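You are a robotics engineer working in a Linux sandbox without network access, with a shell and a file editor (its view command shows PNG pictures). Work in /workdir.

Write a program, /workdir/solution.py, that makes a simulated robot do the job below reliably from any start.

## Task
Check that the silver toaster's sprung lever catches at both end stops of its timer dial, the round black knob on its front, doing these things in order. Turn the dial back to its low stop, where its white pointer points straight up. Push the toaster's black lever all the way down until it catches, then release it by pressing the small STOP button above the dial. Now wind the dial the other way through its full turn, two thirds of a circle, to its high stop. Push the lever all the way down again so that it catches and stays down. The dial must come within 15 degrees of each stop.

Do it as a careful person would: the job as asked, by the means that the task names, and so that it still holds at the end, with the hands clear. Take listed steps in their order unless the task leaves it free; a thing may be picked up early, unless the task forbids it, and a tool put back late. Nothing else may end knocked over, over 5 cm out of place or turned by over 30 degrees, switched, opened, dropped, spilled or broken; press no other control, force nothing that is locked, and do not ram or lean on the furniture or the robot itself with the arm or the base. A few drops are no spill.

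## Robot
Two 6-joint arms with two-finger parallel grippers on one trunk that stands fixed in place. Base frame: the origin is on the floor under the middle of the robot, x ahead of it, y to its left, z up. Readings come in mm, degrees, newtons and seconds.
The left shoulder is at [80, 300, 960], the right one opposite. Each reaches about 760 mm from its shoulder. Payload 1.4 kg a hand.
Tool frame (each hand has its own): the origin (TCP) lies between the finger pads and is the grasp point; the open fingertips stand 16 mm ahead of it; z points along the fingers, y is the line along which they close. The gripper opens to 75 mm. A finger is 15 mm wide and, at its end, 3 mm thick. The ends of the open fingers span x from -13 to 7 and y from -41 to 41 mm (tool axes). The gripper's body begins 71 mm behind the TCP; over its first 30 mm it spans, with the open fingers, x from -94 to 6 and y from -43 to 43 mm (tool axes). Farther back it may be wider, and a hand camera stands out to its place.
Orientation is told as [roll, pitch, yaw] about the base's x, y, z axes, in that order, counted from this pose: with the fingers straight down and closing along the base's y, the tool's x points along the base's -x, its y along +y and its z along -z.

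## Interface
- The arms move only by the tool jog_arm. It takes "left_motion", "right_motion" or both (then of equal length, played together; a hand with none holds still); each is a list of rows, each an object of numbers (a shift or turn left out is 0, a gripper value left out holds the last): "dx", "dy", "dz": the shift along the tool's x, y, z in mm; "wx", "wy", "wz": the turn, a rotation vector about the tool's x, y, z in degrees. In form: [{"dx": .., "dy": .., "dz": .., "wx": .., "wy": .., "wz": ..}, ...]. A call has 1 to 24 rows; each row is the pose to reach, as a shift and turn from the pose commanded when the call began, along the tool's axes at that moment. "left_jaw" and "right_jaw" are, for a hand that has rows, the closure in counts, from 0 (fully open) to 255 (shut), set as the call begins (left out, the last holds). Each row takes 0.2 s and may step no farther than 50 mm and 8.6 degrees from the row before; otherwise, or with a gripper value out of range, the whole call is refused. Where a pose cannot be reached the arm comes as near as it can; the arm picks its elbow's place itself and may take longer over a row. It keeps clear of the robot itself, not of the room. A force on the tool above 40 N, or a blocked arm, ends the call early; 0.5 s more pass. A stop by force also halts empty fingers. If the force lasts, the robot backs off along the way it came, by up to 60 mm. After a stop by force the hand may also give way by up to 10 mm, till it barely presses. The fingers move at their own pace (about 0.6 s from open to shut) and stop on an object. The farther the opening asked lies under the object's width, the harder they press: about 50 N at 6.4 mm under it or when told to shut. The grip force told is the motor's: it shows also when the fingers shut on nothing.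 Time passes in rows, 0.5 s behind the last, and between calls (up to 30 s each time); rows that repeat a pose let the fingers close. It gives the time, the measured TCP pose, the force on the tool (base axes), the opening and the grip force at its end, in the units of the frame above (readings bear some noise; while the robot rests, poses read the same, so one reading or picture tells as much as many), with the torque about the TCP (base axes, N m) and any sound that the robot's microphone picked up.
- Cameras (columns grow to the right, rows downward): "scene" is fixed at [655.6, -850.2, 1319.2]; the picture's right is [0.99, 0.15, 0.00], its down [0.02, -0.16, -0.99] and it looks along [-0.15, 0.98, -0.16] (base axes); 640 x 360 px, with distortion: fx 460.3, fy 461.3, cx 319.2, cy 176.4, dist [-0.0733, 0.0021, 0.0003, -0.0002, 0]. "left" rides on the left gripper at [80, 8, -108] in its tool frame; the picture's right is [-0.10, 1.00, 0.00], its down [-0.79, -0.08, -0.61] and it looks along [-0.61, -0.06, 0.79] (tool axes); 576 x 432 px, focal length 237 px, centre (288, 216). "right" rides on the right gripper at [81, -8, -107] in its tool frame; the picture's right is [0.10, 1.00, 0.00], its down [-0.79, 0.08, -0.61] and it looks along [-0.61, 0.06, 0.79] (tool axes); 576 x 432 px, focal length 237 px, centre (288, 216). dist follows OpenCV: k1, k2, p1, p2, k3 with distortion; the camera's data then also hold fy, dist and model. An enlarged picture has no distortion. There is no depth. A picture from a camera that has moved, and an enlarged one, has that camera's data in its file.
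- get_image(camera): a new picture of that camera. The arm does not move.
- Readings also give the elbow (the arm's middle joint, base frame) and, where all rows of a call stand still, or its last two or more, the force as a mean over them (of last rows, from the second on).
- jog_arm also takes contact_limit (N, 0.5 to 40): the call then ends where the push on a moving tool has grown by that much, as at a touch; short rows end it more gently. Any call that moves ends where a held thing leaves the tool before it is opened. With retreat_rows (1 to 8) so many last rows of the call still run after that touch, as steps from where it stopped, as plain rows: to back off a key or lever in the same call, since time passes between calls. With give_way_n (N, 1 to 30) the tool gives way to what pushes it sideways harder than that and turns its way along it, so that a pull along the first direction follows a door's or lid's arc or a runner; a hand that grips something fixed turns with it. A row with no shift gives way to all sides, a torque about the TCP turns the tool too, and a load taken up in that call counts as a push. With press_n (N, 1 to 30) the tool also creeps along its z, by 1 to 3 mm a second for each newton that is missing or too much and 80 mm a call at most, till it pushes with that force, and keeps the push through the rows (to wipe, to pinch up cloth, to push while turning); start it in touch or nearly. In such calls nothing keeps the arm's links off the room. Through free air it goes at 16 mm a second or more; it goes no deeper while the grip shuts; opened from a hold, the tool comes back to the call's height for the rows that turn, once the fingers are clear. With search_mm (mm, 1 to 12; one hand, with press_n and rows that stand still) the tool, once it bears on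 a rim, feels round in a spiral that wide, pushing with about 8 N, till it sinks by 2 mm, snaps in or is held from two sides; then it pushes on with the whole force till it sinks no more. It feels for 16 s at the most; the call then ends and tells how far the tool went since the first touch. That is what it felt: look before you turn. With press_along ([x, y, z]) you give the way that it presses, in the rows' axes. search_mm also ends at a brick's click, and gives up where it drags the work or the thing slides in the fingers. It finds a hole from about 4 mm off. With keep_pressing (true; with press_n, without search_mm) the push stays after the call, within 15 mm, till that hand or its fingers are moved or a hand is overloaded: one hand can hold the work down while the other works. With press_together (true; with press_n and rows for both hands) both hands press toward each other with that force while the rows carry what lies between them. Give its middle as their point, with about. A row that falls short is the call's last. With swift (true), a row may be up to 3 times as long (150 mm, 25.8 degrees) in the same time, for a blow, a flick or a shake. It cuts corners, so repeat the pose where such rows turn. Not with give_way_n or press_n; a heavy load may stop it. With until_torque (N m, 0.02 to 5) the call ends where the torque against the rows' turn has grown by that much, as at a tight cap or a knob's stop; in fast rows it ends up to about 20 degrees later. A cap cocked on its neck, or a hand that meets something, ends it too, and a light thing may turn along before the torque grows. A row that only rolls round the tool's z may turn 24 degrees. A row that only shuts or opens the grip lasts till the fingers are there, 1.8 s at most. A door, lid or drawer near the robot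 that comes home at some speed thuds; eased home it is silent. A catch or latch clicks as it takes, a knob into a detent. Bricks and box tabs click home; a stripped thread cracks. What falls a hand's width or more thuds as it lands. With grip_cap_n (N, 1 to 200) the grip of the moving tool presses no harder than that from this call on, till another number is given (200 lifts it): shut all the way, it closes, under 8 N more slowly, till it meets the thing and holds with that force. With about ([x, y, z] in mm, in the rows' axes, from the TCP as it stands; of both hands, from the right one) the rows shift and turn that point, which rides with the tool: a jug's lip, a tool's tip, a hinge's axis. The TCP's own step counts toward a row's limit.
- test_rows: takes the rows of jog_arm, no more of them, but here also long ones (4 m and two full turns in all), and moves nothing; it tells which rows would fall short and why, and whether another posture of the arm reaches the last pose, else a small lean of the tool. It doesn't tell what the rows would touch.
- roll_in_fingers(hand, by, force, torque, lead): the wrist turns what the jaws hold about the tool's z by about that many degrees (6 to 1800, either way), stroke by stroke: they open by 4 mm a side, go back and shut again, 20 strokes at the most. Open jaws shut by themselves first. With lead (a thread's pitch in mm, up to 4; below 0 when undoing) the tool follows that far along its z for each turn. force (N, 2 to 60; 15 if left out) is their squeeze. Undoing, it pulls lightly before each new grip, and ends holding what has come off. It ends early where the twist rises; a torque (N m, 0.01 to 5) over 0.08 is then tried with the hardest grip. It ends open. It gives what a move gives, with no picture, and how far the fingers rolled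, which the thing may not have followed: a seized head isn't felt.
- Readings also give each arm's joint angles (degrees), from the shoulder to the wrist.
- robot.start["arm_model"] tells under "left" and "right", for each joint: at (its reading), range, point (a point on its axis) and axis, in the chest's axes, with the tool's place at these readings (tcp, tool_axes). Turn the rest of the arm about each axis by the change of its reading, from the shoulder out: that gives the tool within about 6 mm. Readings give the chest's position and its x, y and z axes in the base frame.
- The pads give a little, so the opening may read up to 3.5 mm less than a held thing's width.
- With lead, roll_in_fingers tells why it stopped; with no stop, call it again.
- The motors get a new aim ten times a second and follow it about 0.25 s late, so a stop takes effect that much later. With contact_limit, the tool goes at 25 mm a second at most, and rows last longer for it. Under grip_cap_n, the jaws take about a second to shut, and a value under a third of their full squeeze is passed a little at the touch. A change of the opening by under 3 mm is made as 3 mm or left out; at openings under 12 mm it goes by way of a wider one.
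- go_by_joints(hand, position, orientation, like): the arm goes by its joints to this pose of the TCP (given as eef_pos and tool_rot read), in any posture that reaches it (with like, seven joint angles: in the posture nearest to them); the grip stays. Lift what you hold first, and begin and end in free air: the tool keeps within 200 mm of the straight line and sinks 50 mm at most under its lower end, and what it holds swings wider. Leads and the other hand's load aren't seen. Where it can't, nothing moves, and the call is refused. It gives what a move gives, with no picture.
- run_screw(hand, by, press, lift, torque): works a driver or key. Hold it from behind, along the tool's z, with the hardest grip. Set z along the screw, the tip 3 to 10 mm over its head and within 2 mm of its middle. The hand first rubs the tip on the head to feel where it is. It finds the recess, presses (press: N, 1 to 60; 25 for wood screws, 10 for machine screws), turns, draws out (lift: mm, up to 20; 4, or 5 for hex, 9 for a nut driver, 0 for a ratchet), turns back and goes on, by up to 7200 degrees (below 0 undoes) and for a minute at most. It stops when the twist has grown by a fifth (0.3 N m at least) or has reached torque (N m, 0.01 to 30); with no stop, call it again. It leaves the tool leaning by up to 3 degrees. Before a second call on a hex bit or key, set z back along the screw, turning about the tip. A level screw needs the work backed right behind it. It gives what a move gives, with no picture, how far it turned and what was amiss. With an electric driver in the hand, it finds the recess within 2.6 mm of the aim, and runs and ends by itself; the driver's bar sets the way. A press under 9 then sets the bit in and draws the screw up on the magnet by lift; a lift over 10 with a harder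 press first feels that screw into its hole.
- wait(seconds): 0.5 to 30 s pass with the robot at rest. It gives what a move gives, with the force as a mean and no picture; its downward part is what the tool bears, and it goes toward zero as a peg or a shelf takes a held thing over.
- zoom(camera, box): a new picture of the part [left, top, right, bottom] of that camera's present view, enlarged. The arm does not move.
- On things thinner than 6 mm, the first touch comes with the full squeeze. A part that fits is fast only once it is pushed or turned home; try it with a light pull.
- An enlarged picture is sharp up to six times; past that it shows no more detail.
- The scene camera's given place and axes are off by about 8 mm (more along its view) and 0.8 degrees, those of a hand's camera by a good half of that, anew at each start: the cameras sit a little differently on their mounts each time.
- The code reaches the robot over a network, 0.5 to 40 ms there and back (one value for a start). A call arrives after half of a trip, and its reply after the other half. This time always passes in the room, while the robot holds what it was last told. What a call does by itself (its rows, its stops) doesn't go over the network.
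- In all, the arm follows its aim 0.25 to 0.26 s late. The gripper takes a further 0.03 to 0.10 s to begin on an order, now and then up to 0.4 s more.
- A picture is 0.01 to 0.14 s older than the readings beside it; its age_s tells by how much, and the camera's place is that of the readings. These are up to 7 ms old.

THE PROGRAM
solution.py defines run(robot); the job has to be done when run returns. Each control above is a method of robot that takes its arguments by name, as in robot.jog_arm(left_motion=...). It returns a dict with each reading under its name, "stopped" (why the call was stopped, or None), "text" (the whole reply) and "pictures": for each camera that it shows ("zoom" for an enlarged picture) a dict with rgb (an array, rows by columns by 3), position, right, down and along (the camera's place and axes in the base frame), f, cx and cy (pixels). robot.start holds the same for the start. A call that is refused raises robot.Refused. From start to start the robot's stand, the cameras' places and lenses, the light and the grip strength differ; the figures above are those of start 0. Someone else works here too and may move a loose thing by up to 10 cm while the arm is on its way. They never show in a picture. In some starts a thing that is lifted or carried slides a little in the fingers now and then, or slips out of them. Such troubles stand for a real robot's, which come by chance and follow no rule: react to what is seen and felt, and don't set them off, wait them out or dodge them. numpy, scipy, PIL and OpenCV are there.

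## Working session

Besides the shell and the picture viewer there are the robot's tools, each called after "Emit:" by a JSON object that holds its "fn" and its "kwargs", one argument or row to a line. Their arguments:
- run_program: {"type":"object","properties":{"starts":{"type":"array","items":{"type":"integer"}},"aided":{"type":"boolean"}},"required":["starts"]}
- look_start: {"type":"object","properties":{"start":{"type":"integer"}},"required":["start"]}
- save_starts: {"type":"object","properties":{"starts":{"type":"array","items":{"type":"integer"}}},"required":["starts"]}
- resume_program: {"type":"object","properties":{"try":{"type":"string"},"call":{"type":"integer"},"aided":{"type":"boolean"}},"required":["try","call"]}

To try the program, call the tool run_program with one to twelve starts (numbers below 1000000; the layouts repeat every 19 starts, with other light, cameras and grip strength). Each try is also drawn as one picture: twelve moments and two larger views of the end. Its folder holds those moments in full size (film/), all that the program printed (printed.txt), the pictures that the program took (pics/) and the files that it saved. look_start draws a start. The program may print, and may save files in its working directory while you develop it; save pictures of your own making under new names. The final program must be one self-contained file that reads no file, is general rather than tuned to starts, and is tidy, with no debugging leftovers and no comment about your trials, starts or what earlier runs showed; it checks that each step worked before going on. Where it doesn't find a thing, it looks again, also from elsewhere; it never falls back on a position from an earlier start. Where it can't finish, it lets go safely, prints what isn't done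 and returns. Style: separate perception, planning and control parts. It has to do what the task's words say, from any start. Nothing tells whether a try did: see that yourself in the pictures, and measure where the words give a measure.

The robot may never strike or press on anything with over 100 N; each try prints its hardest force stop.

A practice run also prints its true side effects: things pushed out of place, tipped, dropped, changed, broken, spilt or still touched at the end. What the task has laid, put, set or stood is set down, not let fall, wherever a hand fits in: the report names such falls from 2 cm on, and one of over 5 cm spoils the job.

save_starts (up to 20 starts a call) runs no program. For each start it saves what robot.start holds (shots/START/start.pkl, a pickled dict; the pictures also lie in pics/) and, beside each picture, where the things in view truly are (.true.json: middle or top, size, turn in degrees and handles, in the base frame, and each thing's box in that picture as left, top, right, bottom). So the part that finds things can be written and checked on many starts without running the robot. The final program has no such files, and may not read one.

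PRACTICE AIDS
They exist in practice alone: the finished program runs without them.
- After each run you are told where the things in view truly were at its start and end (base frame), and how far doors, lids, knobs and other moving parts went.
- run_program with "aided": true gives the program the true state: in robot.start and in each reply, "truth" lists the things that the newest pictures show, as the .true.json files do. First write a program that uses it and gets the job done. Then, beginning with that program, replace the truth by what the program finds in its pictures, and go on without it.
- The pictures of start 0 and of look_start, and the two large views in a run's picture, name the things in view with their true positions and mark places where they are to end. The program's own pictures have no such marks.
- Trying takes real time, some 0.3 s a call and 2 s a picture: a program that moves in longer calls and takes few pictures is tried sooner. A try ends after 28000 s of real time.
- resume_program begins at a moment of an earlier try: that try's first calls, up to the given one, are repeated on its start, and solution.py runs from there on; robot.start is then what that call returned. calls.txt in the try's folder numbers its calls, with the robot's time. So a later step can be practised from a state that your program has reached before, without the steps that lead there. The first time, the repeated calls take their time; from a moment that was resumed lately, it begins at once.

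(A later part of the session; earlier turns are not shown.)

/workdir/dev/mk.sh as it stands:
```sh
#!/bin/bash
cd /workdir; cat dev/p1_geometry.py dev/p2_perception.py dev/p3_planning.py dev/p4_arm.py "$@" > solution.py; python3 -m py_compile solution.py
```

```bash
cd /workdir && cat dev/p5_job.py dev/rec.py dev/maskview.py
```

```text
# ----------------------------------------------------------------------- job

DIAL_GAP = 32.0          # of the fingers round the dial's bar
DIAL_TOLERANCE = 7.0
ATTEMPTS = 3


class Job:
    """The job's steps, each aimed and checked by the hand's camera."""

    def __init__(self, robot):
        self.arm = Arm(robot)
        self.camera = Camera(robot, self.arm)
        self.front = None        # the toaster's pose as last seen; it varies with the arm's posture
        self.anchor = None       # that pose as seen from the overview
        self.dial = None         # the last reading since the dial was touched
        self.lever = None        # the reading in the last picture

    def observe(self, doubt=1.0):
        """Update the toaster's pose, its dial and its lever from a new picture."""
        expected = shift(*self.front[:3, 3] - self.anchor[:3, 3]) @ self.anchor
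        for sideways in (15.0, 30.0):
            view = self.camera.look_at(apply(expected, np.vstack([DISC, BUTTON, SLOT, LEVER])))
            fit = track_front(view, expected, self.dial, sideways, doubt)
            if fit.support > 0.62 and fit.length > 70.0:
                dial = read_dial(view, fit.pose)
                self.dial = self.dial if dial is None else dial
                self.front, self.lever = fit.pose, read_lever(view, fit.pose)
                return
        raise Failed("the toaster isn't where it was expected")

    def move(self, target, **options):
        self.arm.move(self.front @ target, **options)

    def align(self, target, within, **options):
        """Bring the hand to a pose in the toaster's frame, within so much along its x, y and z."""
        for _ in range(5):
            self.move(target, **options)
            self.observe()
            place = apply(np.linalg.inv(self.front), self.arm.pose[:3, 3])
            miss = np.max(abs(place - target[:3, 3]) / within)
            if miss < 1.0:
                return
        if miss > 2.0:
            raise Failed("the hand doesn't get to its place")

    def inspect(self, distance=80.0, doubt=1.0):
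        """Look at all controls from the overview."""
        if self.arm.gap > 3.0:
            self.arm.set_gap(0.0)
        self.front = self.anchor
        self.move(overview(distance))
        self.observe(doubt)
        self.anchor = self.front

    def lever_is(self, travel):
        return self.lever is not None and abs(self.lever - travel) < 8.0

    def dial_is(self, angle, tolerance=DIAL_TOLERANCE):
        return self.dial is not None and abs(self.dial - angle) < tolerance

    def find_toaster(self):
        self.camera.calibrate()
        self.arm.rise(LOOKOUT_FLOOR)
        for lookout in lookouts():
            self.arm.move(lookout)
            self.arm.reset_aim()
            self.camera.calibrate()
            fit = search_front(self.camera.look())[0]
            if fit.support > 0.75 and fit.length > 200.0:
                break
        else:
            raise Failed("the toaster wasn't found")
        self.anchor, self.dial = fit.pose, None
        self.inspect(distance=130.0, doubt=4.0)
        self.inspect(doubt=4.0)

    def rehearse(self, start, end):
        """Go through a stroke's rolls backward, off the dial, and note where it seems to be."""
        places = []
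        for roll in np.linspace(end, start, int(np.ceil(abs(end - start) / 50.0)) + 1):
            self.move(off_dial(roll))
            self.observe()
            places.append(self.front[:3, 3])
        return places[::-1]

    def stroke(self, start, end):
        """Grip the dial's bar, roll the hand from start to end and let go."""
        self.arm.set_gap(DIAL_GAP)
        places = self.rehearse(start, end)
        self.align(at_dial(start, 18.0), within=(5.0, 4.5, 4.5))
        self.align(at_dial(start, GRIP_CLEARANCE), within=(2.5, 3.5, 3.5), step=8.0, free=False)
        self.dial = None
        self.arm.set_gap(0.0)
        if not 6.0 < self.arm.gap < 15.0:
            raise Failed("the fingers missed the dial's bar")
        self.arm.follow(stroke_path(self.front, start, end, places), free=False)
        self.arm.set_gap(DIAL_GAP)
        self.front = shift(*places[-1] - places[0]) @ self.front
        self.move(off_dial(end), free=False)
        self.arm.reset_aim()

    def turn_dial(self, goal):
        for _ in range(4):
            if self.dial is None:
                raise Failed("the dial's pointer doesn't show")
            if self.dial_is(goal):
                return
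            self.stroke(*plan_stroke(self.dial, goal))
            self.inspect()
        if not self.dial_is(goal, DIAL_TOLERANCE + 3.0):
            raise Failed("the dial doesn't get to its stop")

    def latch_lever(self):
        if self.lever_is(LEVER_TRAVEL):
            return
        self.align(over_lever(14.0, back=30.0), within=(12.0, 12.0, 10.0))
        self.align(over_lever(10.0), within=(3.0, 6.0, 4.5))
        self.move(over_lever(-LEVER_TRAVEL - 12.0, back=2.0), step=8.0, free=False)
        self.move(over_lever(14.0, back=10.0), free=False)
        self.observe()
        if not self.lever_is(LEVER_TRAVEL):
            raise Failed("the lever didn't catch")

    def press_stop(self):
        """Release the lever, which must still be down, before the timer does."""
        self.align(at_button(35.0), within=(15.0, 12.0, 12.0))
        self.align(at_button(10.0), within=(3.5, 5.0, 3.5))
        if not self.lever_is(LEVER_TRAVEL):
            raise Failed("the lever rose before STOP was pressed")
        self.move(at_button(0.0), step=8.0, free=False)
        for _ in range(6):
            if self.arm.heard("pop"):
                break
            nudge = self.front[:3, :3] @ [2.5, 0.0, 1.5]
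            self.arm.send([shift(*nudge) @ self.arm.aim] * 2)
        self.move(at_button(35.0), free=False)
        self.inspect()
        if not self.lever_is(0.0):
            raise Failed("STOP didn't release the lever")

    def latch_and_release(self):
        self.latch_lever()
        self.press_stop()

    def latch_and_leave(self):
        self.latch_lever()
        self.inspect()
        if not (self.lever_is(LEVER_TRAVEL) and self.dial_is(DIAL_HIGH, 12.0)):
            raise Failed("the lever isn't down with the dial at its high stop")
        self.move(overview(160.0))

    def let_go(self):
        """Open the fingers and back away from the toaster."""
        self.arm.set_gap(DIAL_GAP)
        if self.front is not None:
            room = -apply(np.linalg.inv(self.front), self.arm.pose[:3, 3])[0]
            away = self.front[:3, 0] * min(room - 110.0, 0.0)
            self.arm.move(shift(*away) @ self.arm.pose, free=False)
        self.arm.reset_aim()
        self.front = None


def run(robot):
    job = Job(robot)
    steps = [("turning the dial to its low stop", partial(job.turn_dial, DIAL_LOW)),
             ("latching the lever and releasing it with STOP", job.latch_and_release),
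             ("winding the dial to its high stop", partial(job.turn_dial, DIAL_HIGH)),
             ("latching the lever again", job.latch_and_leave)]
    for number, (name, step) in enumerate(steps):
        for _ in range(ATTEMPTS):
            try:
                if job.front is None:
                    job.find_toaster()
                step()
                break
            except (Failed, robot.Refused) as trouble:
                print(f"Trouble in {name}: {trouble}")
                with suppress(Failed, robot.Refused):
                    job.let_go()
        else:
            print("Not done: " + "; ".join(name for name, _ in steps[number:]))
            return
    print("Done: the lever caught at both end stops of the dial.")


# ---- development recorder
import pickle as _pk
np.set_printoptions(precision=1,suppress=True,linewidth=200)
class Rec:
    def __init__(s,robot):
        s._r=robot; s.start=robot.start; s.Refused=robot.Refused; s.log=[('start',{},robot.start)]
    def __getattr__(s,name):
        def call(**kw):
            r=getattr(s._r,name)(**kw); s.log.append((name,kw,r))
            if name in('jog_arm','go_by_joints','wait'):
                x=[l[:150] for l in r['text'].split('\n') if not l.startswith(('time','left_','right_','chest','left joints allow'))]
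                if x or r['stopped']: print('      !',len(s.log)-1,r['time'],r['stopped'],x)
            return r
        return call
    def save(s): _pk.dump(s.log,open('log.pkl','wb'))
_run=run
_tf=track_front; _last=[None]
def track_front(*a,**k):
    f=_tf(*a,**k); _last[0]=f; return f
_obs=Job.observe
def _observe(self,*a,**k):
    import sys
    try: _obs(self,*a,**k)
    finally:
        f=_last[0]; arm=self.arm; rel=np.linalg.inv(self.front)@arm.pose
        fr=sys._getframe(1); tag=fr.f_code.co_name
        if tag in('align','inspect'): tag=fr.f_back.f_code.co_name+':'+tag
        lag=Rotation.from_matrix(arm.aim[:3,:3]@arm.pose[:3,:3].T).as_rotvec(degrees=True)
        print(len(arm.robot.log)-1,arm.reply['time'],tag,'P',motion_between(np.eye(4),f.pose),round(f.support,2),int(f.length),'dial',self.dial and round(self.dial,1),'lev',self.lever,'lead',apply(rel,FINGER_LEAD),'gap',arm.gap,'lag',arm.aim[:3,3]-arm.pose[:3,3],lag,flush=True)
Job.observe=_observe
_fm=find_mount
def find_mount(v):
    m=_fm(v); print('mount',None if m is None else motion_between(np.eye(4),m)); return m
_sf=search_front
def search_front(v):
    F=_sf(v); print('search',[(round(float(f.support),2),int(f.length)) for f in F[:6]],motion_between(np.eye(4),F[0].pose)); return F
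def run(robot):
    rec=Rec(robot)
    try: _run(rec)
    finally: rec.save()
exec(open('dev/show.py').read().split("if __name__")[0])
ims=[]
for run,idx in (('007_start1',(110,112)),('007_start6',(90,92)),('007_start5',(82,63))):
    V,P,L=load('runs/'+run)
    for i in idx:
        v=V[i](); f=track_front(v,shift(*P[i][0][:3,3]-P[8][0][:3,3])@P[8][0],85 if i>70 else 0); print(run,i,motion_between(np.eye(4),f.pose),f.support,f.length)
        im=draw(v,f.pose,None,0,False); im[v.hidden>0,2]=130; ims.append(im)
sheet(ims,'pics/s.png',3)
```

```bash
cd /workdir && sed -i 's/^GRIPPER_BODY = .*/GRIPPER_BODY = block((-94.0, 12.0), (-60.0, 60.0), (-101.0, -66.0))/' dev/p1_geometry.py && dev/mk.sh dev/p5_job.py && python3 dev/maskview.py && dev/mk.sh dev/p5_job.py dev/rec.py
```

```text
007_start1 110 [590.2  -5.1 995.2  -7.6  -3.7   1.6] 0.8202247191011236 109.5
007_start1 112 [585.2  -1.1 995.4  -3.5  -2.9   1.6] 0.98989898989899 147.0
007_start6 90 [645.2  48.5 981.9  -6.6  -1.8  -0. ] 0.8 102.0
007_start6 92 [642.3  52.1 982.2  -3.   -1.6  -0.4] 0.9591836734693877 141.0
007_start5 82 [594.7  43.7 985.    0.9  -2.1  -0.7] 0.9130434782608695 126.0
007_start5 63 [595.2  43.9 982.4   0.7  -1.7  -0.2] 0.9074074074074074 220.5
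```

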